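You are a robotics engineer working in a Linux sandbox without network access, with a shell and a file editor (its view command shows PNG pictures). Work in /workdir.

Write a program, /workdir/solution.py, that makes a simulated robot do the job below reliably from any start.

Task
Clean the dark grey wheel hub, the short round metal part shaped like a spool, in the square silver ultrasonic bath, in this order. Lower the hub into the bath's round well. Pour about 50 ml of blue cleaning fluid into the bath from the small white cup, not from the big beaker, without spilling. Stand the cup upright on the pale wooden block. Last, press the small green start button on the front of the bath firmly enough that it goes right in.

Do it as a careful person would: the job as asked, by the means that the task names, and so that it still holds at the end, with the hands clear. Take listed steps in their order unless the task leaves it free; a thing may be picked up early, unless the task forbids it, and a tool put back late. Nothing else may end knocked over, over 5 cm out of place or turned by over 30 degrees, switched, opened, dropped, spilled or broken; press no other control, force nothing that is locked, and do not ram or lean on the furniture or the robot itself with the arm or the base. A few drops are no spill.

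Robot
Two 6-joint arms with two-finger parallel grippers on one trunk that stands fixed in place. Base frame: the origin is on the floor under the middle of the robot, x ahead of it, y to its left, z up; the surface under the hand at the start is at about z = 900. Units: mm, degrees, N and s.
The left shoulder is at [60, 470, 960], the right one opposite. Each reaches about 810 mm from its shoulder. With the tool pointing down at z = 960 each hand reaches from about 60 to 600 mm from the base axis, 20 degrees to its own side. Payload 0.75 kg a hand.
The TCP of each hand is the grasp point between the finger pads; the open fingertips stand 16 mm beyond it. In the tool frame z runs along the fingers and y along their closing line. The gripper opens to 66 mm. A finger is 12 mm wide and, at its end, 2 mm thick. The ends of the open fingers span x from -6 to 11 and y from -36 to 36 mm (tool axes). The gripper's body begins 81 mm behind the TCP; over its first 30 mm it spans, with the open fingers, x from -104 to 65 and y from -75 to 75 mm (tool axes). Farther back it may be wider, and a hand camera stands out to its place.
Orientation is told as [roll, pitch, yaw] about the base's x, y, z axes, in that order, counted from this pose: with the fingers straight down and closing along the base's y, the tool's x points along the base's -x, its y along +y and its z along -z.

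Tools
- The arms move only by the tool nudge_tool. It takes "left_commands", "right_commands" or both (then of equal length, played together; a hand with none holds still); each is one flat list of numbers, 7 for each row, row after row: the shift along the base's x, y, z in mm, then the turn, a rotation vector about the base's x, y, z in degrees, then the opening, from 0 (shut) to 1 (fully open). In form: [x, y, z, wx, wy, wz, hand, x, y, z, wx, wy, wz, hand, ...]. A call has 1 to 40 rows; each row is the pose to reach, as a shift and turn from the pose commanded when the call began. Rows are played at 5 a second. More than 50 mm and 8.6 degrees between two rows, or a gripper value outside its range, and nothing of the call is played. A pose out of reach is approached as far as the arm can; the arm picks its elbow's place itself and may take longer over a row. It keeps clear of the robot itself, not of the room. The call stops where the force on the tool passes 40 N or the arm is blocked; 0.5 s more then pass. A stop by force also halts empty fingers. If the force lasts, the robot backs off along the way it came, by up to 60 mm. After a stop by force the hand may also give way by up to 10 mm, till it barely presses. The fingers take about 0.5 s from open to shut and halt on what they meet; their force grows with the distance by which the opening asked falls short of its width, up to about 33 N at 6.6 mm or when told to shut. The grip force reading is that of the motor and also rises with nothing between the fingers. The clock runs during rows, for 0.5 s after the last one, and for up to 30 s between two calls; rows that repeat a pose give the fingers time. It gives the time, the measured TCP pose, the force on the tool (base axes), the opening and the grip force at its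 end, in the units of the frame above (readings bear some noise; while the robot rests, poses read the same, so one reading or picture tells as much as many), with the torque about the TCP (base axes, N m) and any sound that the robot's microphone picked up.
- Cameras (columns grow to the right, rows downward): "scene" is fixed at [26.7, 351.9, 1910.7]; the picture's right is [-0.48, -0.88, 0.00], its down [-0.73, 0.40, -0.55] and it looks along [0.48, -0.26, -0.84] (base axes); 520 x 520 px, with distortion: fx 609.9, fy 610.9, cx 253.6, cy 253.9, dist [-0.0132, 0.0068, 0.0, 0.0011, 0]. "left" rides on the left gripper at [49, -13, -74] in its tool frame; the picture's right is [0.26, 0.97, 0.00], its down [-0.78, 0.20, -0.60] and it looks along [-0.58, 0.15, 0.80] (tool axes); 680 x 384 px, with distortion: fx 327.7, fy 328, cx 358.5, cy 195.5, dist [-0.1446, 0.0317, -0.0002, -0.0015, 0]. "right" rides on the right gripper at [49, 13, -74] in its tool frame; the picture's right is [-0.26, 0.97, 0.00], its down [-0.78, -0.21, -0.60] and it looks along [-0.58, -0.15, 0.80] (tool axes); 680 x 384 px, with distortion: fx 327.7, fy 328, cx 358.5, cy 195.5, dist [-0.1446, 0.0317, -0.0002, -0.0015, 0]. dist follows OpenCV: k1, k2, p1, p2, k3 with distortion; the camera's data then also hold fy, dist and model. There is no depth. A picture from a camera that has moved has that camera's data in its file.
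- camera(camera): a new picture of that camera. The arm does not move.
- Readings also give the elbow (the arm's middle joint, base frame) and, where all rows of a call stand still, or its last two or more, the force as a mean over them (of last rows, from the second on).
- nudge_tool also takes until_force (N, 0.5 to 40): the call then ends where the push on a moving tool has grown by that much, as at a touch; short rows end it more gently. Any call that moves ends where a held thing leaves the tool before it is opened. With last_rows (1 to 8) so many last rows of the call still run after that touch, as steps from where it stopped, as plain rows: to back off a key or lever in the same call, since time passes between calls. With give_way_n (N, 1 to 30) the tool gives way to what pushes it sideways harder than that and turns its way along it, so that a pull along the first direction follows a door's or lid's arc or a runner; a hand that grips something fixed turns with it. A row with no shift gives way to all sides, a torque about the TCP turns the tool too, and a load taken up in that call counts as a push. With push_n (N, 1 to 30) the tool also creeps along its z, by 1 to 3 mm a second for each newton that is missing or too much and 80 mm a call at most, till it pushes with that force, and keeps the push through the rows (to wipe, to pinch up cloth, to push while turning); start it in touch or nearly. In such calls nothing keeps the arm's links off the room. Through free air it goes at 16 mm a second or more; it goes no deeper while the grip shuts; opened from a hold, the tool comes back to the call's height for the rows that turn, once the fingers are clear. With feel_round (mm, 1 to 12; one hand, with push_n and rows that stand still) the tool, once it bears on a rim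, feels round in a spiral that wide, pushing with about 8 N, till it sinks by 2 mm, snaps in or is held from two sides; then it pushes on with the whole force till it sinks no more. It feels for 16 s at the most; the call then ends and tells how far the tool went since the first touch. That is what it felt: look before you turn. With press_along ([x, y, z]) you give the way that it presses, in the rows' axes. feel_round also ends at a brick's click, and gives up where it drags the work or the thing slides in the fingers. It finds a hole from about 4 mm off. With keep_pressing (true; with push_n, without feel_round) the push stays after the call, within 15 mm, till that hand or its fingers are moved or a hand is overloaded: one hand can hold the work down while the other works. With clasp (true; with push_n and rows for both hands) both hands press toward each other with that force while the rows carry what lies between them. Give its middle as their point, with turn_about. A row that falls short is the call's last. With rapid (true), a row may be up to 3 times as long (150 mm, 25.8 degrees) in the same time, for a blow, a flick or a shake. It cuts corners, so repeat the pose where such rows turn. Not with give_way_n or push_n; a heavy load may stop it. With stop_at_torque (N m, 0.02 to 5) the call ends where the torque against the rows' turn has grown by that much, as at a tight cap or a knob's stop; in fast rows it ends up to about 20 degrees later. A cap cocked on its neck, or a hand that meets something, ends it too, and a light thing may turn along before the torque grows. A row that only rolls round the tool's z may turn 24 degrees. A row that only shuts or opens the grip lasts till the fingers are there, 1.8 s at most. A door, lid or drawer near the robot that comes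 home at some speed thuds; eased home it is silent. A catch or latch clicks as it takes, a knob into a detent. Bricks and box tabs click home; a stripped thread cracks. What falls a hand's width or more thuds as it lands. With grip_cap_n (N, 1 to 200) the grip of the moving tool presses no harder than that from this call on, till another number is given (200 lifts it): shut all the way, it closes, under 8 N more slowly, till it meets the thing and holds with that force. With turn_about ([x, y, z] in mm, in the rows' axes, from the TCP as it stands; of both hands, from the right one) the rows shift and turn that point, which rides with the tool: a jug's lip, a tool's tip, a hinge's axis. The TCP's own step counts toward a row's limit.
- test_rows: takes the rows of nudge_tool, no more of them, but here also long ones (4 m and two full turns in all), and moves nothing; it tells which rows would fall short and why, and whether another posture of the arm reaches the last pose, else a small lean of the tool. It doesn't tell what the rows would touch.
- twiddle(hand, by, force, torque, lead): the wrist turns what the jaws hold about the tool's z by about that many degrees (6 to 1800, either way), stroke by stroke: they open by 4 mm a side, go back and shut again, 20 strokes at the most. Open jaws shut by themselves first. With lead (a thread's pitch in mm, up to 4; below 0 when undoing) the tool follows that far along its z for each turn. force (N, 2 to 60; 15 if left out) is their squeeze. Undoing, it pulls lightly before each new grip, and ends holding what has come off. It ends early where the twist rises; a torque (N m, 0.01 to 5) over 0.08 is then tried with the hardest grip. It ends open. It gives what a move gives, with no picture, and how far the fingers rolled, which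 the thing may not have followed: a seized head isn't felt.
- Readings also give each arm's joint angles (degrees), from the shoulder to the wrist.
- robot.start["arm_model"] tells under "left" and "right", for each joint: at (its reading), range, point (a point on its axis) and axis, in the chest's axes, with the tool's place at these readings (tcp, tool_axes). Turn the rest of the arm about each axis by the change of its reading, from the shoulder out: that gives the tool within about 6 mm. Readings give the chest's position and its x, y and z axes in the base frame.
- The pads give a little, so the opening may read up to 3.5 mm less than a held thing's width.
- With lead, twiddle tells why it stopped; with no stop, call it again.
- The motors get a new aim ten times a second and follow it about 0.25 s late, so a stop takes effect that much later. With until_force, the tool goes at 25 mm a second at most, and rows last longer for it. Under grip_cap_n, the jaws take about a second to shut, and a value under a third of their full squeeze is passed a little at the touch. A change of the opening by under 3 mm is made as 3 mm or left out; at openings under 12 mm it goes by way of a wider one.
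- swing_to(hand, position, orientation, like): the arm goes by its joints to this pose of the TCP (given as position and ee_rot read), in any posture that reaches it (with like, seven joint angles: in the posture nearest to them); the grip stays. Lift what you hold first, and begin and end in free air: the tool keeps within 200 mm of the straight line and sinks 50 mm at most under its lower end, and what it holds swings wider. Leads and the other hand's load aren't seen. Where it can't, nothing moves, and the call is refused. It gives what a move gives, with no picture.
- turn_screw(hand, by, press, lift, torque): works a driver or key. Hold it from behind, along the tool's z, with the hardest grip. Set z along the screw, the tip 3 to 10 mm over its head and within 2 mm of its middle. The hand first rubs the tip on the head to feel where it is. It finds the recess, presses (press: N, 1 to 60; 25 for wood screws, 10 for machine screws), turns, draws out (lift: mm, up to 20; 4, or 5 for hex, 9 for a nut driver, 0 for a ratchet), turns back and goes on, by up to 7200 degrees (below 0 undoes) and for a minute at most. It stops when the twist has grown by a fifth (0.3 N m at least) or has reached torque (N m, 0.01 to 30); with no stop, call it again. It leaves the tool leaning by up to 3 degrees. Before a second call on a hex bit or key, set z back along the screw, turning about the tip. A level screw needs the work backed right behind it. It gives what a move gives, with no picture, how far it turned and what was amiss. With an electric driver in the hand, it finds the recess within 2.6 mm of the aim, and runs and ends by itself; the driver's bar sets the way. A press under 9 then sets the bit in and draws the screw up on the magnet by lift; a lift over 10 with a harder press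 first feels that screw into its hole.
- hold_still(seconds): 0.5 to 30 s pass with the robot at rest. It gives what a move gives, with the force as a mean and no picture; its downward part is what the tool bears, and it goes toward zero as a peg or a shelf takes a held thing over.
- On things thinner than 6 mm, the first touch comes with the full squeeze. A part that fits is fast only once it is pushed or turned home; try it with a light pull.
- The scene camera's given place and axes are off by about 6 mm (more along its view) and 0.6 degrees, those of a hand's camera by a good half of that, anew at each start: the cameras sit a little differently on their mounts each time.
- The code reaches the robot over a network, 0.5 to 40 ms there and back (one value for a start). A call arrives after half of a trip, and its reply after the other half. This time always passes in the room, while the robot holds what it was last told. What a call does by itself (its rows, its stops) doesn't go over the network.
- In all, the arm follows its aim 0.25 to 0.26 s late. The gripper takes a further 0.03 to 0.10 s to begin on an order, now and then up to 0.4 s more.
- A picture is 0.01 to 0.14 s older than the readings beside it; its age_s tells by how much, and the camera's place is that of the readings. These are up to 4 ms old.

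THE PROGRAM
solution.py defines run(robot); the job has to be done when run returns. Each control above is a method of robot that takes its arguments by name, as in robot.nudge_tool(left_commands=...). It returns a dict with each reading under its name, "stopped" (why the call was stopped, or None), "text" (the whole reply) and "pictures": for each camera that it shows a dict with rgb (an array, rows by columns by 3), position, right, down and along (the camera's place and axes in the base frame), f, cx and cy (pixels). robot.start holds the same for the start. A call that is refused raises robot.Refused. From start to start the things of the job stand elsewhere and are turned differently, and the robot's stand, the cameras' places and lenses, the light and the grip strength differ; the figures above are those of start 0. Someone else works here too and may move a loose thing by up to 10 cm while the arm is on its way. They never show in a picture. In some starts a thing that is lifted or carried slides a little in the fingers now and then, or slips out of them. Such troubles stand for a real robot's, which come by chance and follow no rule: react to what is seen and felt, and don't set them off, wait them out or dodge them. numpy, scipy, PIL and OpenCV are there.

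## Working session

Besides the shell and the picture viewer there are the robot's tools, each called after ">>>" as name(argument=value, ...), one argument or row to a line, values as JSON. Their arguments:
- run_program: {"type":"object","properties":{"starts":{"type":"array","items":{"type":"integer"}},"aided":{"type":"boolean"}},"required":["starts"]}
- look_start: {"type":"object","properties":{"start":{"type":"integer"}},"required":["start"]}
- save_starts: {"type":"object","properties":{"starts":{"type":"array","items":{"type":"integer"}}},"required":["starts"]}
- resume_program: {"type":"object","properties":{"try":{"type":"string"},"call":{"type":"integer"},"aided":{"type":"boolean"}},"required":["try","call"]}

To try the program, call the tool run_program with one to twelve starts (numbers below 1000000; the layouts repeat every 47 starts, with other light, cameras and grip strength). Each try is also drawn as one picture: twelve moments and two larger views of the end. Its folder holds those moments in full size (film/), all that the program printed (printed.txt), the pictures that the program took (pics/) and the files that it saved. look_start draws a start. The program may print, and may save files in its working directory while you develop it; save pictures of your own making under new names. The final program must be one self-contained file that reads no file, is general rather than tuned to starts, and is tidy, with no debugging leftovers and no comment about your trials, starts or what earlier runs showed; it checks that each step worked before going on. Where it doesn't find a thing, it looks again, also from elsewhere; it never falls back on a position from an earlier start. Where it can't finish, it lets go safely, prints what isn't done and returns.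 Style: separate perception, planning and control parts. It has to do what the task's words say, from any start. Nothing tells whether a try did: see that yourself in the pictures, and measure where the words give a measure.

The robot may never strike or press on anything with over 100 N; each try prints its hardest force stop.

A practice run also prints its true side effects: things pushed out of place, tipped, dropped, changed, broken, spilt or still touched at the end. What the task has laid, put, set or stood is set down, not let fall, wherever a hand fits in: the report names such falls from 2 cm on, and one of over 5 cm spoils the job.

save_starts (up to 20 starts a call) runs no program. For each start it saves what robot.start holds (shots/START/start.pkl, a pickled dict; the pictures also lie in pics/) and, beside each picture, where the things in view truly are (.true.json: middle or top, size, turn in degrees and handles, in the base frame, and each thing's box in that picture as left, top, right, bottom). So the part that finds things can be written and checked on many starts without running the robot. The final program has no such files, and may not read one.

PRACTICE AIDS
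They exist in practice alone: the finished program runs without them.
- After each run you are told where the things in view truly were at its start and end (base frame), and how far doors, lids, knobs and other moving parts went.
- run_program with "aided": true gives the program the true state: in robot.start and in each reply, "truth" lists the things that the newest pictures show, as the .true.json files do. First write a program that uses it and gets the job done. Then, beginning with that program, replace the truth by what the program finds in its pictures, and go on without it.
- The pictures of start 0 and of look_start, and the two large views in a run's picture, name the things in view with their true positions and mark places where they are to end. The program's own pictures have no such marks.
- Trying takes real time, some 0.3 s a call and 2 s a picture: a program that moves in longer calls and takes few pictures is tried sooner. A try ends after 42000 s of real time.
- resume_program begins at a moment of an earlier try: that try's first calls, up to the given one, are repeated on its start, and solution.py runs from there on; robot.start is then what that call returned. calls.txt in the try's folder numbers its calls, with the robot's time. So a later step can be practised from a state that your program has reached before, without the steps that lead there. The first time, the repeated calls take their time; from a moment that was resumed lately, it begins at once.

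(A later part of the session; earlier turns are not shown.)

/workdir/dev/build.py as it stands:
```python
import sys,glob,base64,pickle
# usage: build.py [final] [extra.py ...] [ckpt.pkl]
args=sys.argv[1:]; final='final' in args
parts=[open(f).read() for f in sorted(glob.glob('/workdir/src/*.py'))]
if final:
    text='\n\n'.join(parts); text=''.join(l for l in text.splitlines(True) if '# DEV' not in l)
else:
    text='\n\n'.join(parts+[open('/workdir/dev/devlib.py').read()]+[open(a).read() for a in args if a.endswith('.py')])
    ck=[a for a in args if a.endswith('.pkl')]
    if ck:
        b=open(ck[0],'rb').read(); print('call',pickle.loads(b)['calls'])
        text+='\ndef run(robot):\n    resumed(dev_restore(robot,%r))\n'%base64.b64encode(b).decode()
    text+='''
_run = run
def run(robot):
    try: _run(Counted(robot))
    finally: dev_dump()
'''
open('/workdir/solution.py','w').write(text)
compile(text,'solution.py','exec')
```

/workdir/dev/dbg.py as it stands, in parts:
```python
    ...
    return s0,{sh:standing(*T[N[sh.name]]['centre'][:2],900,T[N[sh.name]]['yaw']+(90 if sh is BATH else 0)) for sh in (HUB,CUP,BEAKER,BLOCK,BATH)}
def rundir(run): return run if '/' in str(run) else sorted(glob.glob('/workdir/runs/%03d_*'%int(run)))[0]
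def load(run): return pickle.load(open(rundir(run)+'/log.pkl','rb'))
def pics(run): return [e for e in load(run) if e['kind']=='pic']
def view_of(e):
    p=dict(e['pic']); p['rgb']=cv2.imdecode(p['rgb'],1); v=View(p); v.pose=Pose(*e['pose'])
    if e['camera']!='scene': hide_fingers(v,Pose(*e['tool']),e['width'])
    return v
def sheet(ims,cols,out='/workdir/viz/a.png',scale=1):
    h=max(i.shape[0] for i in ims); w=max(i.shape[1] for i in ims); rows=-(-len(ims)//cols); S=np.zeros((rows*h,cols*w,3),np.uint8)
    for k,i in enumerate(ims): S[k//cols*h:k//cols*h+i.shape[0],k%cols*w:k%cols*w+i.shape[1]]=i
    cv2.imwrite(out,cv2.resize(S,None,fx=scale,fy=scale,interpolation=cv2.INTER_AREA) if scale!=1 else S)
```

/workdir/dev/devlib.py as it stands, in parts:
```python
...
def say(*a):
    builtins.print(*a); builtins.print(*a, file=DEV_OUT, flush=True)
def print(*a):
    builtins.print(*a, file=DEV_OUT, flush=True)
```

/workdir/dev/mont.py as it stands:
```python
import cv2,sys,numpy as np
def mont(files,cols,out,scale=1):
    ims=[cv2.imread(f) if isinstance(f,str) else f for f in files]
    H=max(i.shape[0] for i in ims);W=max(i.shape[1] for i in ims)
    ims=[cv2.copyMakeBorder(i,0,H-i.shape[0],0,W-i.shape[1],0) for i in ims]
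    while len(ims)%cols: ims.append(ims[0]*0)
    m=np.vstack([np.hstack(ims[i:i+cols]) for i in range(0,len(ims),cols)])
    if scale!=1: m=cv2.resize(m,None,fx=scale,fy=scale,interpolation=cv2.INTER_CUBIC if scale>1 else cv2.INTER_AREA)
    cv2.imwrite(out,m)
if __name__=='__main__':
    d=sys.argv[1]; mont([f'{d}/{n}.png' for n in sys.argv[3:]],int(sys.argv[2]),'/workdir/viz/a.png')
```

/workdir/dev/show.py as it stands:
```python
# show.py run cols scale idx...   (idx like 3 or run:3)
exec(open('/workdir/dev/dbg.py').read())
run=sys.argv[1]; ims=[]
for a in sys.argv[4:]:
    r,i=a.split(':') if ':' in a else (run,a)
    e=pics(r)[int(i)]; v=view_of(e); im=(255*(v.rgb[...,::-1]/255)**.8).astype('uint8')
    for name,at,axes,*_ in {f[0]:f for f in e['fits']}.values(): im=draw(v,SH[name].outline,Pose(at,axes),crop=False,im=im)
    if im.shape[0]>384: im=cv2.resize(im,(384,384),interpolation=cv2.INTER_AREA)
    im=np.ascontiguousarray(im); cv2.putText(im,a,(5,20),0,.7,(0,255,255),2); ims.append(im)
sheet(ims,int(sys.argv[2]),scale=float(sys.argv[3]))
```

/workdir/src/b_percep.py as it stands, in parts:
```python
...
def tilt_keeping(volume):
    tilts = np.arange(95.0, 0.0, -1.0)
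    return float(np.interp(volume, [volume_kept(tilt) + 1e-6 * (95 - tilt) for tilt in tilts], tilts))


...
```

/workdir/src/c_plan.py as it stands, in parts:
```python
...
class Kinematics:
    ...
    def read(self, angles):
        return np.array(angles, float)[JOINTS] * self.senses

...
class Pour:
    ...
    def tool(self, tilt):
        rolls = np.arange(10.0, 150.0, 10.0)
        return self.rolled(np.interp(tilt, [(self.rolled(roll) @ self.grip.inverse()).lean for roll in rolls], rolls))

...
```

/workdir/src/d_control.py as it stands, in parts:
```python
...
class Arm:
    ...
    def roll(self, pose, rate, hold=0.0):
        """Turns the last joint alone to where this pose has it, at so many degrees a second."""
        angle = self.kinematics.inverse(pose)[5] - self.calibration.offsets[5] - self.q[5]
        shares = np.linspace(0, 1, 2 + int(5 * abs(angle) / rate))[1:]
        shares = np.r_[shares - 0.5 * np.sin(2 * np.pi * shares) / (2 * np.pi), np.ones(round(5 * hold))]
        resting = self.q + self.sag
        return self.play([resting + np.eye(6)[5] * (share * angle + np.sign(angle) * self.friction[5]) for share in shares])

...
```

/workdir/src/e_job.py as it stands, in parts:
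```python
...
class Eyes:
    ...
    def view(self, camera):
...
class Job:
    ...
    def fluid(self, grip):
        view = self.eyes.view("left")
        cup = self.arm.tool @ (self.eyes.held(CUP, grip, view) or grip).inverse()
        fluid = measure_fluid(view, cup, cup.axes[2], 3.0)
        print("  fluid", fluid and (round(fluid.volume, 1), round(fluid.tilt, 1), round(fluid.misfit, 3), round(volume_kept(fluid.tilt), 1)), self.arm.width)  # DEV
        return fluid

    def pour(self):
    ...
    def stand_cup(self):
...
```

>>> run_program(
  starts=[0,1,2,3],
  aided=true,
)

```text
start 0: the program ran to its end; ended at 70 s after 41 calls; force stops 0; side effects: hub shell was dropped, not set down; picture: runs/010_start0/film.png
truly, at the start (base frame, mm): wheel hub with a proud bearing middle [323.0, 132.0, 922.0], turned -153.0 degrees; ultrasonic bath middle [727.0, 265.0, 970.0], turned -111.0 degrees; degreaser cup middle [503.0, 85.0, 935.0], turned 18.0 degrees; pine offcut middle [335.0, -29.0, 917.0], turned 12.0 degrees; ultrasonic bath start button middle [605.0, 242.0, 935.0], slid to -0.0 (shut 0.0, open 4.0); tarnished brass strip middle [329.0, -415.0, 906.0], turned 90.0 degrees; beaker of cleaning fluid middle [468.0, 430.0, 965.0], turned 90.0 degrees; oily rag middle [370.0, 344.0, 902.0], its own corners [[425.0, 317.0, 901.0], [423.0, 317.0, 903.0], [315.0, 319.0, 903.0], [316.0, 319.0, 901.0]], 72% lying open; greasy sprocket middle [360.0, -650.0, 901.0], turned 90.0 degrees; red charger lead middle [451.0, 615.0, 908.0]; red charger clip middle [488.0, 660.0, 946.0], turned 90.0 degrees; rusty steel bar middle [388.0, -200.0, 906.0], turned -90.0 degrees; black charger clip middle [488.0, 740.0, 946.0], turned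 90.0 degrees; hub bearing middle [323.0, 132.0, 950.0], slid to 0.0 (shut 0.0, open 9.0); black charger lead middle [451.0, 785.0, 908.0]; car charger dial middle [647.0, 658.0, 975.0], turned to 0.0 degrees (shut 0.0, open 140.0)
truly, at the end (base frame, mm): ultrasonic bath middle [727.0, 265.0, 970.0], turned -111.0 degrees; degreaser cup middle [503.0, 85.0, 935.0], turned 18.0 degrees; pine offcut middle [335.0, -29.0, 917.0], turned 12.0 degrees; ultrasonic bath start button middle [605.0, 242.0, 935.0], slid to -0.0 (shut 0.0, open 4.0); greasy sprocket middle [360.0, -650.0, 901.0], turned 90.0 degrees; oily rag middle [370.0, 344.0, 902.0], its own corners [[425.0, 317.0, 901.0], [423.0, 317.0, 903.0], [315.0, 319.0, 903.0], [316.0, 319.0, 901.0]], 72% lying open; tarnished brass strip middle [329.0, -415.0, 906.0], turned 90.0 degrees; beaker of cleaning fluid middle [468.0, 430.0, 965.0], turned 90.0 degrees; drill chuck middle [568.0, -800.0, 1243.0], turned to 0.0 degrees (shut 0.0, open 360.0); drill quill middle [568.0, -800.0, 1319.0], slid to -0.0 (shut 0.0, open 60.0); pillar drill on button middle [524.0, -775.0, 1415.0], slid to -0.0 (shut 0.0, open 4.0); rusty steel bar middle [388.0, -200.0, 906.0], turned -90.0 degrees; pillar drill off button middle [524.0, -825.0, 1415.0], slid to -0.0 (shut 0.0, open 4.0)
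truly, parts that move: ultrasonic bath start button slides from 0 (shut) to 4 (open) mm: -0 at the start, -0 to -0 on the way, -0 at the end; hub bearing slides from 0 (shut) to 9 (open) mm: 0 at the start, 0 to 0.2 on the way, 0.2 at the end; car charger dial turns from 0 (shut) to 140 (open) degrees: 0 at the start, 0 to 0 on the way, 0 at the end; earth strips drawer slides from 0 (shut) to 115 (open) mm: 0 at the start, 0 to 0 on the way, 0 at the end; bell strips drawer slides from 0 (shut) to 115 (open) mm: 0 at the start, 0 to 0 on the way, 0 at the end; speaker strips drawer slides from 0 (shut) to 115 (open) mm: 0 at the start, 0 to 0 on the way, 0 at the end; speaker relays drawer slides from 0 (shut) to 115 (open) mm: 0 at the start, 0 to 0 on the way, 0 at the end; bench polisher switch turns from -14 (shut) to 14 (open) degrees: -14 at the start, -14 to -14 on the way, -14 at the end
lift 36.8 w 30.4 33.3 [ 5.5  0.1 14.4] 35.2
still 47.5 w 30.4 33.2 [ 5.4  0.1 14.4] 35.0
up 50.0 w 30.4 33.3 [ 5.4  0.  14.5] 35.2
far 55.1 w 28.8 32.8 [ 7.1 -0.1 16.8] 39.4
home 60.1 w 28.8 32.4 [ 8.9 -0.  19.6] 39.7
far 65.1 w 28.8 33.0 [ 8.9 -0.  19.7] 40.0
home 69.9 LOST 0.0

start 1: the program ran to its end; ended at 62 s after 40 calls; force stops 0; side effects: hub shell bearing is still touched; picture: runs/010_start1/film.png
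truly, at the start (base frame, mm): wheel hub with a proud bearing middle [276.0, 215.0, 922.0], turned 82.0 degrees; ultrasonic bath middle [581.0, 247.0, 970.0], turned -91.0 degrees; degreaser cup middle [373.0, 142.0, 935.0], turned -171.0 degrees; pine offcut middle [477.0, -117.0, 917.0], turned 79.0 degrees; ultrasonic bath start button middle [474.0, 183.0, 935.0], slid to -0.0 (shut 0.0, open 4.0); beaker of cleaning fluid middle [418.0, 380.0, 965.0], turned 90.0 degrees; tarnished brass strip middle [279.0, -465.0, 906.0], turned 90.0 degrees; red charger lead middle [401.0, 565.0, 908.0]; red charger clip middle [438.0, 610.0, 946.0], turned 90.0 degrees; oily rag middle [320.0, 294.0, 902.0], its own corners [[375.0, 267.0, 901.0], [373.0, 267.0, 903.0], [265.0, 269.0, 903.0], [266.0, 269.0, 901.0]], 72% lying open; hub bearing middle [276.0, 215.0, 950.0], slid to 0.0 (shut 0.0, open 9.0); rusty steel bar middle [338.0, -250.0, 906.0], turned -90.0 degrees; greasy sprocket middle [310.0, -700.0, 901.0], turned 90.0 degrees; car charger dial middle [597.0, 608.0, 975.0], turned to 0.0 degrees (shut 0.0, open 140.0); black charger lead middle [401.0, 735.0, 908.0]; bench polisher switch middle [565.0, -250.0, 934.0], turned to -14.0 degrees (shut -14.0, open 14.0)
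truly, at the end (base frame, mm): wheel hub with a proud bearing middle [276.0, 212.0, 1094.0], turned 77.0 degrees; ultrasonic bath middle [581.0, 247.0, 970.0], turned -91.0 degrees; degreaser cup middle [373.0, 142.0, 935.0], turned -171.0 degrees; pine offcut middle [477.0, -117.0, 917.0], turned 79.0 degrees; hub bearing middle [277.0, 212.0, 1121.0], slid to -0.0 (shut 0.0, open 9.0); oily rag middle [320.0, 294.0, 902.0], its own corners [[375.0, 267.0, 901.0], [373.0, 267.0, 903.0], [265.0, 269.0, 903.0], [266.0, 269.0, 901.0]], 72% lying open; greasy sprocket middle [310.0, -700.0, 901.0], turned 90.0 degrees; beaker of cleaning fluid middle [418.0, 380.0, 965.0], turned 90.0 degrees; tarnished brass strip middle [279.0, -465.0, 906.0], turned 90.0 degrees; red charger lead middle [401.0, 565.0, 908.0]
truly, parts that move: ultrasonic bath start button slides from 0 (shut) to 4 (open) mm: -0 at the start, -0 to -0 on the way, -0 at the end; hub bearing slides from 0 (shut) to 9 (open) mm: 0 at the start, 0 to 0 on the way, -0 at the end; car charger dial turns from 0 (shut) to 140 (open) degrees: 0 at the start, 0 to 0 on the way, 0 at the end; bench polisher switch turns from -14 (shut) to 14 (open) degrees: -14 at the start, -14 to -14 on the way, -14 at the end; wire wheel and mop turns from 0 (shut) to 360 (open) degrees: 0 at the start, 0 to 0 on the way, 0 at the end; bell strips drawer slides from 0 (shut) to 115 (open) mm: 0 at the start, 0 to 0 on the way, 0 at the end; earth strips drawer slides from 0 (shut) to 115 (open) mm: 0 at the start, 0 to 0 on the way, 0 at the end; earth relays drawer slides from 0 (shut) to 115 (open) mm: 0 at the start, 0 to 0 on the way, 0 at the end
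lift 29.3 w 31.3 33.4 [ 7.7 -0.  11.5] 26.1
still 40.0 w 31.3 33.3 [ 7.7 -0.  11.5] 26.1
up 42.6 w 31.3 33.4 [ 7.6 -0.  11.5] 26.1
far 45.8 w 30.8 32.9 [ 7.6 -0.1 12.4] 26.2
home 49.0 w 31.1 33.1 [ 7.5 -0.  12.3] 26.2
far 52.2 w 31.1 32.7 [ 7.4  0.  12.4] 26.2
home 55.4 w 31.1 32.9 [ 7.3 -0.  12.3] 26.4
far 58.6 w 31.1 32.6 [ 7.2  0.  12.4] 26.2
home 61.8 w 31.1 33.0 [ 7.1 -0.  12.3] 26.2

start 2: the program ran to its end; ended at 70 s after 44 calls; force stops 0; side effects: hub shell is still touched; hub shell bearing is still touched; picture: runs/010_start2/film.png
truly, at the start (base frame, mm): wheel hub with a proud bearing middle [304.0, 142.0, 922.0], turned -8.0 degrees; ultrasonic bath middle [670.0, 187.0, 970.0], turned -108.0 degrees; degreaser cup middle [496.0, -6.0, 935.0], turned 54.0 degrees; pine offcut middle [287.0, -102.0, 917.0], turned -165.0 degrees; ultrasonic bath start button middle [549.0, 157.0, 935.0], slid to -0.0 (shut 0.0, open 4.0); tarnished brass strip middle [279.0, -515.0, 906.0], turned 90.0 degrees; red charger clip middle [438.0, 560.0, 946.0], turned 90.0 degrees; beaker of cleaning fluid middle [418.0, 330.0, 965.0], turned 90.0 degrees; red charger lead middle [401.0, 515.0, 908.0]; black charger clip middle [438.0, 640.0, 946.0], turned 90.0 degrees; rusty steel bar middle [338.0, -300.0, 906.0], turned -90.0 degrees; oily rag middle [320.0, 244.0, 902.0], its own corners [[375.0, 217.0, 901.0], [373.0, 217.0, 903.0], [265.0, 219.0, 903.0], [266.0, 219.0, 901.0]], 72% lying open; black charger lead middle [401.0, 685.0, 908.0]; car charger dial middle [597.0, 558.0, 975.0], turned to 0.0 degrees (shut 0.0, open 140.0); greasy sprocket middle [310.0, -750.0, 901.0], turned 90.0 degrees; bench polisher switch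 middle [565.0, -300.0, 934.0], turned to -14.0 degrees (shut -14.0, open 14.0)
truly, at the end (base frame, mm): wheel hub with a proud bearing middle [306.0, 142.0, 1092.0], turned -8.0 degrees; ultrasonic bath middle [670.0, 187.0, 970.0], turned -108.0 degrees; degreaser cup middle [496.0, -6.0, 935.0], turned 54.0 degrees; pine offcut middle [287.0, -102.0, 917.0], turned -165.0 degrees; ultrasonic bath start button middle [549.0, 157.0, 935.0], slid to -0.0 (shut 0.0, open 4.0); hub bearing middle [306.0, 142.0, 1119.0], slid to -0.0 (shut 0.0, open 9.0); oily rag middle [320.0, 244.0, 902.0], its own corners [[375.0, 217.0, 901.0], [373.0, 217.0, 903.0], [265.0, 219.0, 903.0], [266.0, 219.0, 901.0]], 72% lying open; beaker of cleaning fluid middle [418.0, 330.0, 965.0], turned 90.0 degrees; tarnished brass strip middle [279.0, -515.0, 906.0], turned 90.0 degrees; greasy sprocket middle [310.0, -750.0, 901.0], turned 90.0 degrees; drill chuck middle [518.0, -900.0, 1243.0], turned to 0.0 degrees (shut 0.0, open 360.0); drill quill middle [518.0, -900.0, 1319.0], slid to -0.0 (shut 0.0, open 60.0); pillar drill on button middle [474.0, -875.0, 1415.0], slid to -0.0 (shut 0.0, open 4.0); rusty steel bar middle [338.0, -300.0, 906.0], turned -90.0 degrees; red charger lead middle [401.0, 515.0, 908.0]
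truly, parts that move: ultrasonic bath start button slides from 0 (shut) to 4 (open) mm: -0 at the start, -0 to -0 on the way, -0 at the end; car charger dial turns from 0 (shut) to 140 (open) degrees: 0 at the start, 0 to 0 on the way, 0 at the end; bench polisher switch turns from -14 (shut) to 14 (open) degrees: -14 at the start, -14 to -14 on the way, -14 at the end; wire wheel and mop turns from 0 (shut) to 360 (open) degrees: 0 at the start, 0 to 0 on the way, 0 at the end; drill chuck turns from 0 (shut) to 360 (open) degrees: 0 at the start, 0 to 0 on the way, 0 at the end; drill quill slides from 0 (shut) to 60 (open) mm: -0 at the start, -0 to -0 on the way, -0 at the end; pillar drill on button slides from 0 (shut) to 4 (open) mm: -0 at the start, -0 to -0 on the way, -0 at the end; hub bearing slides from 0 (shut) to 9 (open) mm: 0 at the start, 0 to 0 on the way, -0 at the end
lift 34.4 w 31.4 31.2 [ 6.3  0.2 12.9] 35.0
still 45.0 w 31.4 30.9 [ 6.3  0.1 12.9] 35.0
up 47.5 w 31.4 31.2 [ 6.2  0.2 13.1] 34.9
far 51.3 w 31.4 30.8 [ 6.3  0.1 12.9] 35.3
home 55.1 w 31.4 30.4 [ 6.1  0.2 13.1] 35.0
far 58.8 w 31.4 31.4 [ 6.   0.1 13.1] 35.1
home 62.6 w 31.4 31.3 [ 5.9  0.2 13.2] 34.9
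far 66.3 w 31.4 30.8 [ 5.9  0.1 13.1] 35.2
home 70.1 w 31.4 31.2 [ 5.7  0.2 13.2] 35.0

start 3: the program ran to its end; ended at 82 s after 46 calls; force stops 0; side effects: hub shell bearing is still touched; picture: runs/010_start3/film.png
truly, at the start (base frame, mm): wheel hub with a proud bearing middle [308.0, 50.0, 922.0], turned 142.0 degrees; ultrasonic bath middle [697.0, 195.0, 970.0], turned -95.0 degrees; degreaser cup middle [413.0, 79.0, 935.0], turned 157.0 degrees; pine offcut middle [369.0, -111.0, 917.0], turned -96.0 degrees; ultrasonic bath start button middle [585.0, 139.0, 935.0], slid to -0.0 (shut 0.0, open 4.0); tarnished brass strip middle [329.0, -515.0, 906.0], turned 90.0 degrees; red charger clip middle [488.0, 560.0, 946.0], turned 90.0 degrees; red charger lead middle [451.0, 515.0, 908.0]; beaker of cleaning fluid middle [468.0, 330.0, 965.0], turned 90.0 degrees; rusty steel bar middle [388.0, -300.0, 906.0], turned -90.0 degrees; black charger clip middle [488.0, 640.0, 946.0], turned 90.0 degrees; oily rag middle [370.0, 244.0, 902.0], its own corners [[425.0, 217.0, 901.0], [423.0, 217.0, 903.0], [315.0, 219.0, 903.0], [316.0, 219.0, 901.0]], 72% lying open; black charger lead middle [451.0, 685.0, 908.0]; greasy sprocket middle [360.0, -750.0, 901.0], turned 90.0 degrees; car charger dial middle [647.0, 558.0, 975.0], turned to 0.0 degrees (shut 0.0, open 140.0); bench polisher switch middle [615.0, -300.0, 934.0], turned to -14.0 degrees (shut -14.0, open 14.0)
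truly, at the end (base frame, mm): wheel hub with a proud bearing middle [309.0, 49.0, 1085.0], turned 143.0 degrees; ultrasonic bath middle [697.0, 195.0, 970.0], turned -95.0 degrees; degreaser cup middle [413.0, 79.0, 935.0], turned 157.0 degrees; pine offcut middle [369.0, -111.0, 917.0], turned -96.0 degrees; ultrasonic bath start button middle [585.0, 139.0, 935.0], slid to -0.0 (shut 0.0, open 4.0); hub bearing middle [310.0, 48.0, 1112.0], slid to -0.0 (shut 0.0, open 9.0); tarnished brass strip middle [329.0, -515.0, 906.0], turned 90.0 degrees; oily rag middle [370.0, 244.0, 902.0], its own corners [[425.0, 217.0, 901.0], [423.0, 217.0, 903.0], [315.0, 219.0, 903.0], [316.0, 219.0, 901.0]], 72% lying open; greasy sprocket middle [360.0, -750.0, 901.0], turned 90.0 degrees; beaker of cleaning fluid middle [468.0, 330.0, 965.0], turned 90.0 degrees; rusty steel bar middle [388.0, -300.0, 906.0], turned -90.0 degrees
truly, parts that move: ultrasonic bath start button slides from 0 (shut) to 4 (open) mm: -0 at the start, -0 to -0 on the way, -0 at the end; car charger dial turns from 0 (shut) to 140 (open) degrees: 0 at the start, 0 to 0 on the way, 0 at the end; bench polisher switch turns from -14 (shut) to 14 (open) degrees: -14 at the start, -14 to -14 on the way, -14 at the end; wire wheel and mop turns from 0 (shut) to 360 (open) degrees: 0 at the start, 0 to 0 on the way, 0 at the end; hub bearing slides from 0 (shut) to 9 (open) mm: 0 at the start, 0 to 0 on the way, -0 at the end; bell strips drawer slides from 0 (shut) to 115 (open) mm: 0 at the start, 0 to 0 on the way, 0 at the end; earth strips drawer slides from 0 (shut) to 115 (open) mm: 0 at the start, 0 to 0 on the way, 0 at the end; earth relays drawer slides from 0 (shut) to 115 (open) mm: 0 at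 the start, 0 to 0 on the way, 0 at the end
lift 39.4 w 31.4 33.0 [ 6.2 -0.1 13.4] 35.6
still 50.0 w 31.4 32.9 [ 6.2 -0.1 13.5] 35.5
up 52.6 w 31.4 32.7 [ 6.  -0.1 13.5] 35.5
far 57.6 w 31.4 33.1 [ 6.1 -0.1 13.5] 35.8
home 62.6 w 31.4 33.1 [ 5.9 -0.  13.7] 35.5
far 67.6 w 31.4 32.2 [ 5.9 -0.  13.8] 35.6
home 72.4 w 31.4 33.0 [ 5.7 -0.  14. ] 35.4
far 77.4 w 31.4 33.1 [ 5.7 -0.1 14. ] 35.8
home 82.2 w 31.4 33.0 [ 5.6 -0.1 14.1] 35.5
```

```bash
cd /workdir && cat > dev/x_pour.py <<'E'
RATE, HOLD, OVER = 35.0, 0.6, 0.0
def dev_pour(job, pour, grip, volume):
    arm = job.arm
    first, last = tilt_keeping(volume), tilt_keeping(volume - 50)
    say('POUR', round(volume, 1), round(first), round(last + OVER), RATE, HOLD)
    arm.roll(pour.tool(last + OVER), RATE, HOLD)
    job.fluid(grip); job.eyes.view('scene'); print(arm.reply['t'], arm.reply['left_force'])
    arm.roll(pour.tool(first - 16), 70.0)
    print(arm.reply['t'])
def resumed(job):
    job.pour(); job.stand_cup()
E
tail -5 src/e_job.py; python3 dev/build.py dev/x_pour.py
```

```text
    job.pick_cup()
    dev_checkpoint(job, "pour")  # DEV
    job.pour()
    job.stand_cup()
    dev_checkpoint(job, "press")  # DEV
```

>>> run_program(
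  starts=[1,2],
  aided=true,
)

```text
start 1: the program crashed; ended at 108 s after 70 calls; force stops 3, the hardest at 40 N; side effects: degreaser cup tipped; degreaser cup is still touched; picture: runs/011_start1/film.png
truly, at the start (base frame, mm): wheel hub with a proud bearing middle [276.0, 215.0, 922.0], turned 82.0 degrees; ultrasonic bath middle [581.0, 247.0, 970.0], turned -91.0 degrees; degreaser cup middle [373.0, 142.0, 935.0], turned -171.0 degrees; pine offcut middle [477.0, -117.0, 917.0], turned 79.0 degrees; ultrasonic bath start button middle [474.0, 183.0, 935.0], slid to -0.0 (shut 0.0, open 4.0); beaker of cleaning fluid middle [418.0, 380.0, 965.0], turned 90.0 degrees; tarnished brass strip middle [279.0, -465.0, 906.0], turned 90.0 degrees; red charger lead middle [401.0, 565.0, 908.0]; red charger clip middle [438.0, 610.0, 946.0], turned 90.0 degrees; oily rag middle [320.0, 294.0, 902.0], its own corners [[375.0, 267.0, 901.0], [373.0, 267.0, 903.0], [265.0, 269.0, 903.0], [266.0, 269.0, 901.0]], 72% lying open; hub bearing middle [276.0, 215.0, 950.0], slid to 0.0 (shut 0.0, open 9.0); rusty steel bar middle [338.0, -250.0, 906.0], turned -90.0 degrees; greasy sprocket middle [310.0, -700.0, 901.0], turned 90.0 degrees; car charger dial middle [597.0, 608.0, 975.0], turned to 0.0 degrees (shut 0.0, open 140.0); black charger lead middle [401.0, 735.0, 908.0]; bench polisher switch middle [565.0, -250.0, 934.0], turned to -14.0 degrees (shut -14.0, open 14.0)
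truly, at the end (base frame, mm): wheel hub with a proud bearing middle [560.0, 214.0, 996.0], turned 91.0 degrees; ultrasonic bath middle [581.0, 247.0, 970.0], turned -91.0 degrees; degreaser cup middle [610.0, 227.0, 1096.0], turned -121.0 degrees; pine offcut middle [477.0, -117.0, 917.0], turned 79.0 degrees; ultrasonic bath start button middle [474.0, 183.0, 935.0], slid to -0.0 (shut 0.0, open 4.0); hub bearing middle [560.0, 214.0, 1024.0], slid to 0.0 (shut 0.0, open 9.0); ultrasonic bath plug middle [837.0, 150.0, 1080.0], turned -90.0 degrees; ultrasonic bath cord middle [776.0, 198.0, 940.0]; earth strip middle [760.0, 226.0, 1315.0], turned -95.0 degrees; greasy sprocket middle [310.0, -700.0, 901.0], turned 90.0 degrees; earth strips drawer middle [767.0, 213.0, 1323.0], slid to 0.0 (shut 0.0, open 115.0); beaker of cleaning fluid middle [418.0, 380.0, 965.0], turned 90.0 degrees; speaker strip middle [763.0, 109.0, 1315.0], turned -97.0 degrees; bell strips drawer middle [767.0, 328.0, 1323.0], slid to 0.0 (shut 0.0, open 115.0); speaker strips drawer middle [767.0, 98.0, 1323.0], slid to 0.0 (shut 0.0, open 115.0); tarnished brass strip middle [279.0, -465.0, 906.0], turned 90.0 degrees
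truly, parts that move: ultrasonic bath start button slides from 0 (shut) to 4 (open) mm: -0 at the start, -0 to -0 on the way, -0 at the end; hub bearing slides from 0 (shut) to 9 (open) mm: 0 at the start, 0 to 0 on the way, 0 at the end; car charger dial turns from 0 (shut) to 140 (open) degrees: 0 at the start, 0 to 0 on the way, 0 at the end; bench polisher switch turns from -14 (shut) to 14 (open) degrees: -14 at the start, -14 to -14 on the way, -14 at the end; wire wheel and mop turns from 0 (shut) to 360 (open) degrees: 0 at the start, 0 to 0 on the way, 0 at the end; bell strips drawer slides from 0 (shut) to 115 (open) mm: 0 at the start, 0 to 0 on the way, 0 at the end; earth strips drawer slides from 0 (shut) to 115 (open) mm: 0 at the start, 0 to 0 on the way, 0 at the end; earth relays drawer slides from 0 (shut) to 115 (open) mm: 0 at the start, 0 to 0 on the way, 0 at the end
POUR 84.4 48 64 35.0 0.6
Traceback (most recent call last):
  File "solution.py", line 1424, in run
    try: _run(Counted(robot))
         ~~~~^^^^^^^^^^^^^^^^
  File "solution.py", line 1342, in run
    job.pour()
    ~~~~~~~~^^
  File "solution.py", line 1300, in pour
    dev_pour(self, pour, grip, volume)
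    ~~~~~~~~^^^^^^^^^^^^^^^^^^^^^^^^^^
  File "solution.py", line 1417, in dev_pour
    arm.roll(pour.tool(first - 16), 70.0)
    ~~~~~~~~^^^^^^^^^^^^^^^^^^^^^^^^^^^^^
  File "solution.py", line 1106, in roll
    return self.play([resting + np.eye(6)[5] * (share * angle + np.sign(angle) * self.friction[5]) for share in shares])
           ~~~~~~~~~^^^^^^^^^^^^^^^^^^^^^^^^^^^^^^^^^^^^^^^^^^^^^^^^^^^^^^^^^^^^^^^^^^^^^^^^^^^^^^^^^^^^^^^^^^^^^^^^^^^^
  File "solution.py", line 1038, in play
    self.take(self.robot.nudge_tool(**{self.side + "_commands": np.ravel(rows).tolist()}, **options))
              ~~~~~~~~~~~~~~~~~~~~~^^^^^^^^^^^^^^^^^^^^^^^^^^^^^^^^^^^^^^^^^^^^^^^^^^^^^^^^^^^^^^^^^
  File "solution.py", line 1381, in call
    return a(*x, **k)
Refused: row 1 steps farther than a row can; nothing moved

start 2: the program ran to its end; ended at 158 s after 94 calls; force stops 0; side effects: none; picture: runs/011_start2/film.png
truly, at the start (base frame, mm): wheel hub with a proud bearing middle [304.0, 142.0, 922.0], turned -8.0 degrees; ultrasonic bath middle [670.0, 187.0, 970.0], turned -108.0 degrees; degreaser cup middle [496.0, -6.0, 935.0], turned 54.0 degrees; pine offcut middle [287.0, -102.0, 917.0], turned -165.0 degrees; ultrasonic bath start button middle [549.0, 157.0, 935.0], slid to -0.0 (shut 0.0, open 4.0); tarnished brass strip middle [279.0, -515.0, 906.0], turned 90.0 degrees; red charger clip middle [438.0, 560.0, 946.0], turned 90.0 degrees; beaker of cleaning fluid middle [418.0, 330.0, 965.0], turned 90.0 degrees; red charger lead middle [401.0, 515.0, 908.0]; black charger clip middle [438.0, 640.0, 946.0], turned 90.0 degrees; rusty steel bar middle [338.0, -300.0, 906.0], turned -90.0 degrees; oily rag middle [320.0, 244.0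, 902.0], its own corners [[375.0, 217.0, 901.0], [373.0, 217.0, 903.0], [265.0, 219.0, 903.0], [266.0, 219.0, 901.0]], 72% lying open; black charger lead middle [401.0, 685.0, 908.0]; car charger dial middle [597.0, 558.0, 975.0], turned to 0.0 degrees (shut 0.0, open 140.0); greasy sprocket middle [310.0, -750.0, 901.0], turned 90.0 degrees; bench polisher switch middle [565.0, -300.0, 934.0], turned to -14.0 degrees (shut -14.0, open 14.0)
truly, at the end (base frame, mm): wheel hub with a proud bearing middle [653.0, 142.0, 996.0], turned 17.0 degrees; ultrasonic bath middle [670.0, 187.0, 970.0], turned -108.0 degrees; degreaser cup middle [285.0, -104.0, 969.0], turned 34.0 degrees; pine offcut middle [287.0, -102.0, 917.0], turned -165.0 degrees; ultrasonic bath start button middle [549.0, 157.0, 935.0], slid to -0.0 (shut 0.0, open 4.0); rusty steel bar middle [338.0, -300.0, 906.0], turned -90.0 degrees; tarnished brass strip middle [279.0, -515.0, 906.0], turned 90.0 degrees; greasy sprocket middle [310.0, -750.0, 901.0], turned 90.0 degrees; oily rag middle [320.0, 244.0, 902.0], its own corners [[375.0, 217.0, 901.0], [373.0, 217.0, 903.0], [265.0, 219.0, 903.0], [266.0, 219.0, 901.0]], 72% lying open; drill chuck middle [518.0, -900.0, 1243.0], turned to 0.0 degrees (shut 0.0, open 360.0); bench polisher switch middle [565.0, -300.0, 934.0], turned to -14.0 degrees (shut -14.0, open 14.0); drill quill middle [518.0, -900.0, 1319.0], slid to -0.0 (shut 0.0, open 60.0); pillar drill on button middle [474.0, -875.0, 1415.0], slid to -0.0 (shut 0.0, open 4.0); wire wheel and mop middle [638.0, -300.0, 1030.0], turned to 0.0 degrees (shut 0.0, open 360.0); beaker of cleaning fluid middle [418.0, 330.0, 965.0], turned 90.0 degrees
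truly, parts that move: ultrasonic bath start button slides from 0 (shut) to 4 (open) mm: -0 at the start, -0 to -0 on the way, -0 at the end; car charger dial turns from 0 (shut) to 140 (open) degrees: 0 at the start, 0 to 0 on the way, 0 at the end; bench polisher switch turns from -14 (shut) to 14 (open) degrees: -14 at the start, -14 to -14 on the way, -14 at the end; wire wheel and mop turns from 0 (shut) to 360 (open) degrees: 0 at the start, 0 to 0 on the way, 0 at the end; drill chuck turns from 0 (shut) to 360 (open) degrees: 0 at the start, 0 to 0 on the way, 0 at the end; drill quill slides from 0 (shut) to 60 (open) mm: -0 at the start, -0 to -0 on the way, -0 at the end; pillar drill on button slides from 0 (shut) to 4 (open) mm: -0 at the start, -0 to -0 on the way, -0 at the end; hub bearing slides from 0 (shut) to 9 (open) mm: 0 at the start, 0 to 0 on the way, 0 at the end
POUR 74.1 51 69 35.0 0.6
```

```bash
cd /workdir && grep -v "offsets" runs/011_start2/out.txt | cut -c1-170 | tail -42; echo; grep -v offsets runs/011_start1/out.txt | cut -c1-220 | tail -22
```

```text
  fluid (75.1, 5.1, 0.015)
 p15 left cup  at [494.6 -10.  896.4] lean 1.8 sup 0.64 view 0.66 true [496.0, -6.0, 935.0] err [-1. -4. -4.]
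  off [ 4.  -0.6 -3.6]
  fluid (73.4, 1.7, 0.0)
 p16 left cup  at [496.5  -4.7 901.3] lean 1.2 sup 1.00 view 0.39 true [496.0, -6.0, 935.0] err [1. 1. 1.]
  off [-2.2  1.2  2.3]
width 58.0 13.4
 p17 left cup held at [496.   -5.  899.5] lean 0.9 sup 0.98 view 0.38 true [496.0, -7.0, 935.0] err [-0.  2. -0.]
 p18 left cup held at [493.   -6.3 918.2] lean 1.7 sup 0.70 view 0.38 true [495.0, -7.0, 955.0] err [-2.  1.  0.]
width 58.0 [-6.68970932  2.95603562 21.96180985] 1.4653216621765175
 p19 left cup held at [493.   -6.3 918.2] lean 1.7 sup 0.70 view 0.38 true [495.0, -7.0, 955.0] err [-2.  1.  0.]
 p19 left cup fluid at [494.1  -5.4 918.8] lean 1.4 sup 0.00 view 0.00 true [495.0, -7.0, 955.0] err [-1.  2.  1.]
  fluid (74.8, 1.2, 0.001) 58.0
CHECKPOINT pour call 62 t 94.2
 p20 left cup held at [493.   -6.4 918.2] lean 1.7 sup 0.70 view 0.38 true [495.0, -7.0, 955.0] err [-2.  1.  0.]
 p20 left cup fluid at [494.1  -5.4 918.8] lean 1.4 sup 0.00 view 0.00 true [495.0, -7.0, 955.0] err [-1.  2.  1.]
  fluid (74.7, 1.2, 0.001) 58.0
tilts 50.76604135986369 68.34283165358137 [ 644.82070482  152.42768577 1082.12849711] [[651.44402905 150.68120999]
 [664.8866207  209.86327257]
 [670.42406278 234.24229501]] [667.46294673 186.35892331 900.12849711] [649.10328679 142.88136976 973.49446717]
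 p21 left cup held at [ 616.   174.9 1087.6] lean 0.6 sup 0.89 view 0.38 true [618.0, 175.0, 1122.0] err [-2. -0.  2.]
 p21 left cup fluid at [ 615.9  174.3 1087.4] lean 0.6 sup 0.00 view 0.00 true [618.0, 175.0, 1122.0] err [-2. -1.  1.]
  fluid (74.1, 1.3, 0.0) 58.0
 p22 left cup held at [ 645.4  138.1 1061.4] lean 34.5 sup 0.48 view 0.38 true [657.0, 158.0, 1088.0] err [-12. -20.  24.]
  fluid (84.7, 24.7, 0.036, 141.9) 58.0
POUR 74.1 51 69 35.0 0.6
 p23 left cup held at [ 644.3  135.8 1070.5] lean 67.8 sup 0.14 view 0.48 true [653.0, 166.0, 1081.0] err [ -9. -30.  46.]
  fluid (74.9, 47.6, 0.172, 85.1) 57.7
115.8 [5.3, -3.2, 2.9]
117.3
 p25 left cup held at [ 647.2  138.3 1062.9] lean 34.5 sup 0.50 view 0.38 true [658.0, 158.0, 1089.0] err [-11. -20.  25.]
  fluid (69.7, 7.7, 0.075, 174.5) 57.5
 p26 left cup held at [ 618.   173.  1061.6] lean 3.0 sup 0.92 view 0.36 true [622.0, 173.0, 1096.0] err [-4. -0.  2.]
 p26 left cup fluid at [ 618.3  173.3 1061.7] lean 3.0 sup 0.00 view 0.00 true [622.0, 173.0, 1096.0] err [-4.  0.  2.]
  fluid (33.9, 5.2, 0.024) 57.5
 p27 left cup held at [ 282.8 -102.7  975.7] lean 1.3 sup 0.95 view 0.38 true [284.0, -103.0, 1014.0] err [-1.  0. -1.]
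 p27 left cup fluid at [ 282.6 -102.9  975.6] lean 1.5 sup 0.00 view 0.00 true [284.0, -103.0, 1014.0] err [-1.  0. -1.]
  fluid (30.5, 2.8, 0.004) 57.5
borne True
  fluid (31.3, 4.1, 0.029)
 p30 left cup  at [ 284.4 -101.   931.2] lean 1.2 sup 0.96 view 1.00 true [285.0, -104.0, 969.0] err [-1.  3. -3.]
CHECKPOINT press call 94 t 158.4

 p17 left cup held at [371.9 139.9 899.3] lean 0.9 sup 1.00 view 0.50 true [373.0, 141.0, 935.0] err [-1. -1. -1.]
 p18 left cup held at [371.1 138.4 928.2] lean 0.8 sup 0.85 view 0.49 true [373.0, 140.0, 964.0] err [-2. -2.  0.]
width 57.8 [-7.73736928  1.6047685  26.00682008] 0.47775712684529226
 p19 left cup held at [371.9 138.5 928.2] lean 0.8 sup 0.92 view 0.50 true [373.0, 140.0, 964.0] err [-1. -2.  0.]
 p19 left cup fluid at [371.6 138.1 928.1] lean 0.3 sup 0.00 view 0.00 true [373.0, 140.0, 964.0] err [-1. -2.  0.]
  fluid (83.2, 1.3, 0.0) 57.8
CHECKPOINT pour call 58 t 86.6
 p20 left cup held at [371.9 138.5 928.2] lean 0.8 sup 0.92 view 0.50 true [373.0, 140.0, 964.0] err [-1. -2.  0.]
 p20 left cup fluid at [371.6 138.1 928.1] lean 0.3 sup 0.00 view 0.00 true [373.0, 140.0, 964.0] err [-1. -2.  0.]
  fluid (83.1, 1.3, 0.0) 57.8
tilts 48.221427166636985 64.76438257189959 [ 605.40413958  210.75402549 1084.5410765 ] [[612.65672411 208.3474072 ]
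 [603.42764395 268.3209953 ]
 [599.62525876 293.03014071]] [585.4156244  245.40166986 902.5410765 ] [562.86985886 212.19885601 974.75909016]
 p21 left cup held at [ 577.7  227.2 1080. ] lean 0.6 sup 0.91 view 0.49 true [579.0, 231.0, 1117.0] err [-1. -4. -2.]
 p21 left cup fluid at [ 577.5  227.  1079.9] lean 0.7 sup 0.00 view 0.00 true [579.0, 231.0, 1117.0] err [-1. -4. -2.]
  fluid (84.4, 1.5, 0.0) 57.8
 p22 left cup held at [ 611.4  197.4 1064.2] lean 32.7 sup 0.70 view 0.47 true [615.0, 221.0, 1095.0] err [ -4. -24.  24.]
  fluid (76.8, 30.2, 0.006, 130.3) 57.8
POUR 84.4 48 64 35.0 0.6
 p23 left cup held at [ 615.9  191.7 1078.4] lean 63.6 sup 0.60 view 0.49 true [610.0, 227.0, 1096.0] err [  6. -35.  38.]
  fluid (37.0, 63.9, 0.081, 35.3) 57.5
108.3 [-12.9, 7.8, -10.0]
```

```bash
cd /workdir && python3 dev/show.py 11 3 0.62 19 21 22 23 24 25; cp viz/a.png viz/b.png; sed -i "s#glob.glob('/workdir/runs/%03d_\*'%int(run)))\[0\]#glob.glob('/workdir/runs/%03d_start%s'%(int(str(run).split('.')[0]),str(run).split('.')[1] if '.' in str(run) else '*')))[0]#" dev/dbg.py; python3 dev/show.py 11.2 3 0.62 21 22 23 24 25 26 11.1:21 11.1:22 11.1:23
```

```text
Traceback (most recent call last):
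  File "/workdir/dev/show.py", line 6, in <module>
    e=pics(r)[int(i)]; v=view_of(e); im=(255*(v.rgb[...,::-1]/255)**.8).astype('uint8')
      ~~~~~~~^^^^^^^^
IndexError: list index out of range
```

View /workdir/viz/a.png

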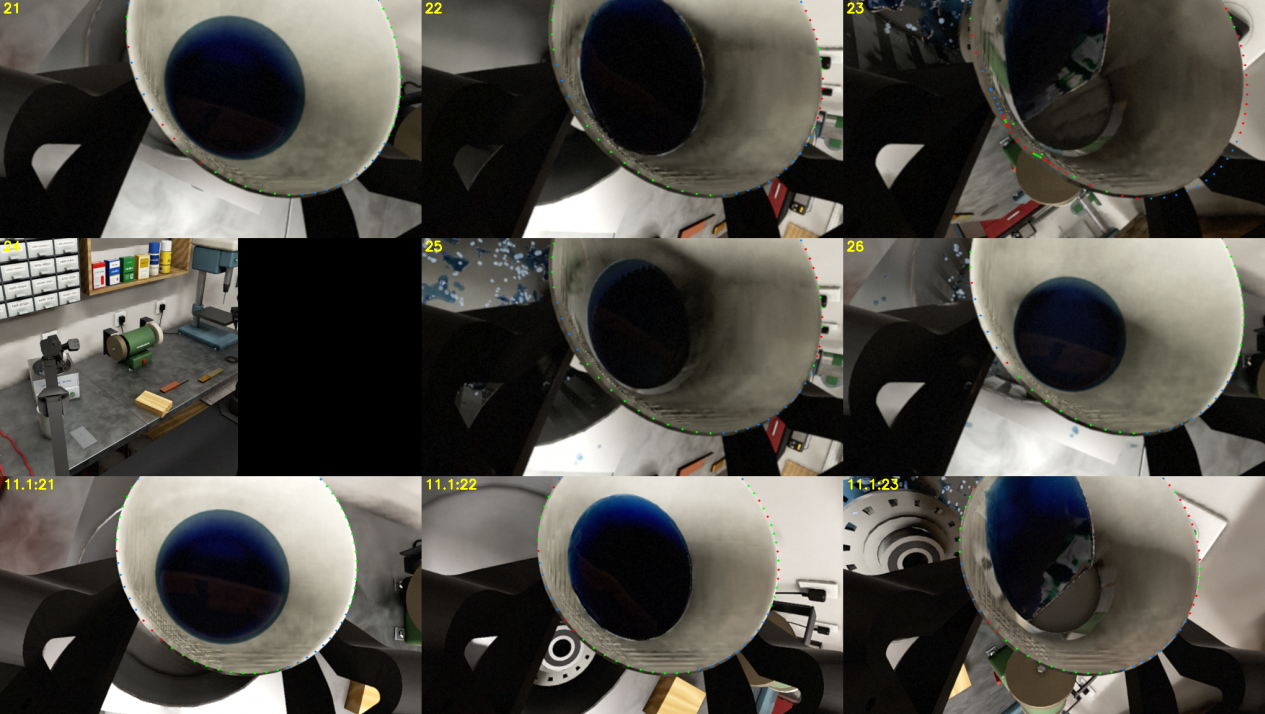

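```bash
cd /workdir && ls runs/011_start2/film; python3 - <<'E'
exec(open('/workdir/dev/dbg.py').read())
P=pics('11.2')
ims=[]
for i in (23,25,26):
    v=view_of(P[i]); ims.append((255*(v.rgb[...,::-1]/255)**.7).astype('uint8'))
v=view_of(P[28]); print(P[28]['camera'])
im=v.rgb[170:340,20:260,::-1].astype('uint8'); ims.append(cv2.resize(im,(542,384),interpolation=cv2.INTER_CUBIC))
sheet(ims,2)
E
cat runs/011_start1/calls.txt | tail -12; grep '!!' runs/011_start1/out.txt | cut -c1-250
```

```text
00_0s.png
01_12s.png
02_28s.png
03_40s.png
04_51s.png
05_70s.png
06_82s.png
07_101s.png
08_113s.png
09_128s.png
10_144s.png
11_158s.png
scene
58 86.7 s camera
59 86.8 s camera
60 96.4 s nudge_tool
61 96.4 s camera
62 102.7 s nudge_tool
63 103.6 s nudge_tool
64 104.5 s nudge_tool
65 105.5 s nudge_tool
66 105.5 s camera
67 108.3 s nudge_tool
68 108.3 s camera
69 108.4 s camera
  !! 38.4 {'stopped': 'stopped in row 4 (left hand): the force on the tool passed its limit at 40 N (the readings are from after the stop); the commanded pose is now the measured one'}
  !! 39.4 {'stopped': 'stopped in row 3 (left hand): the force on the tool passed its limit at 40 N (the readings are from after the stop); the commanded pose is now the measured one'}
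  !! 65.2 {'left hand out of reach, approached as far as the arm can': 'row 6 (row 6: the arm is stretched; short by 9.0 mm and 0.0 degrees)'}
  !! 67.6 {'stopped': 'stopped in row 10 (left hand): the force on the tool passed its limit at 40 N (the readings are from after the stop); the commanded pose is now the measured one'}
```

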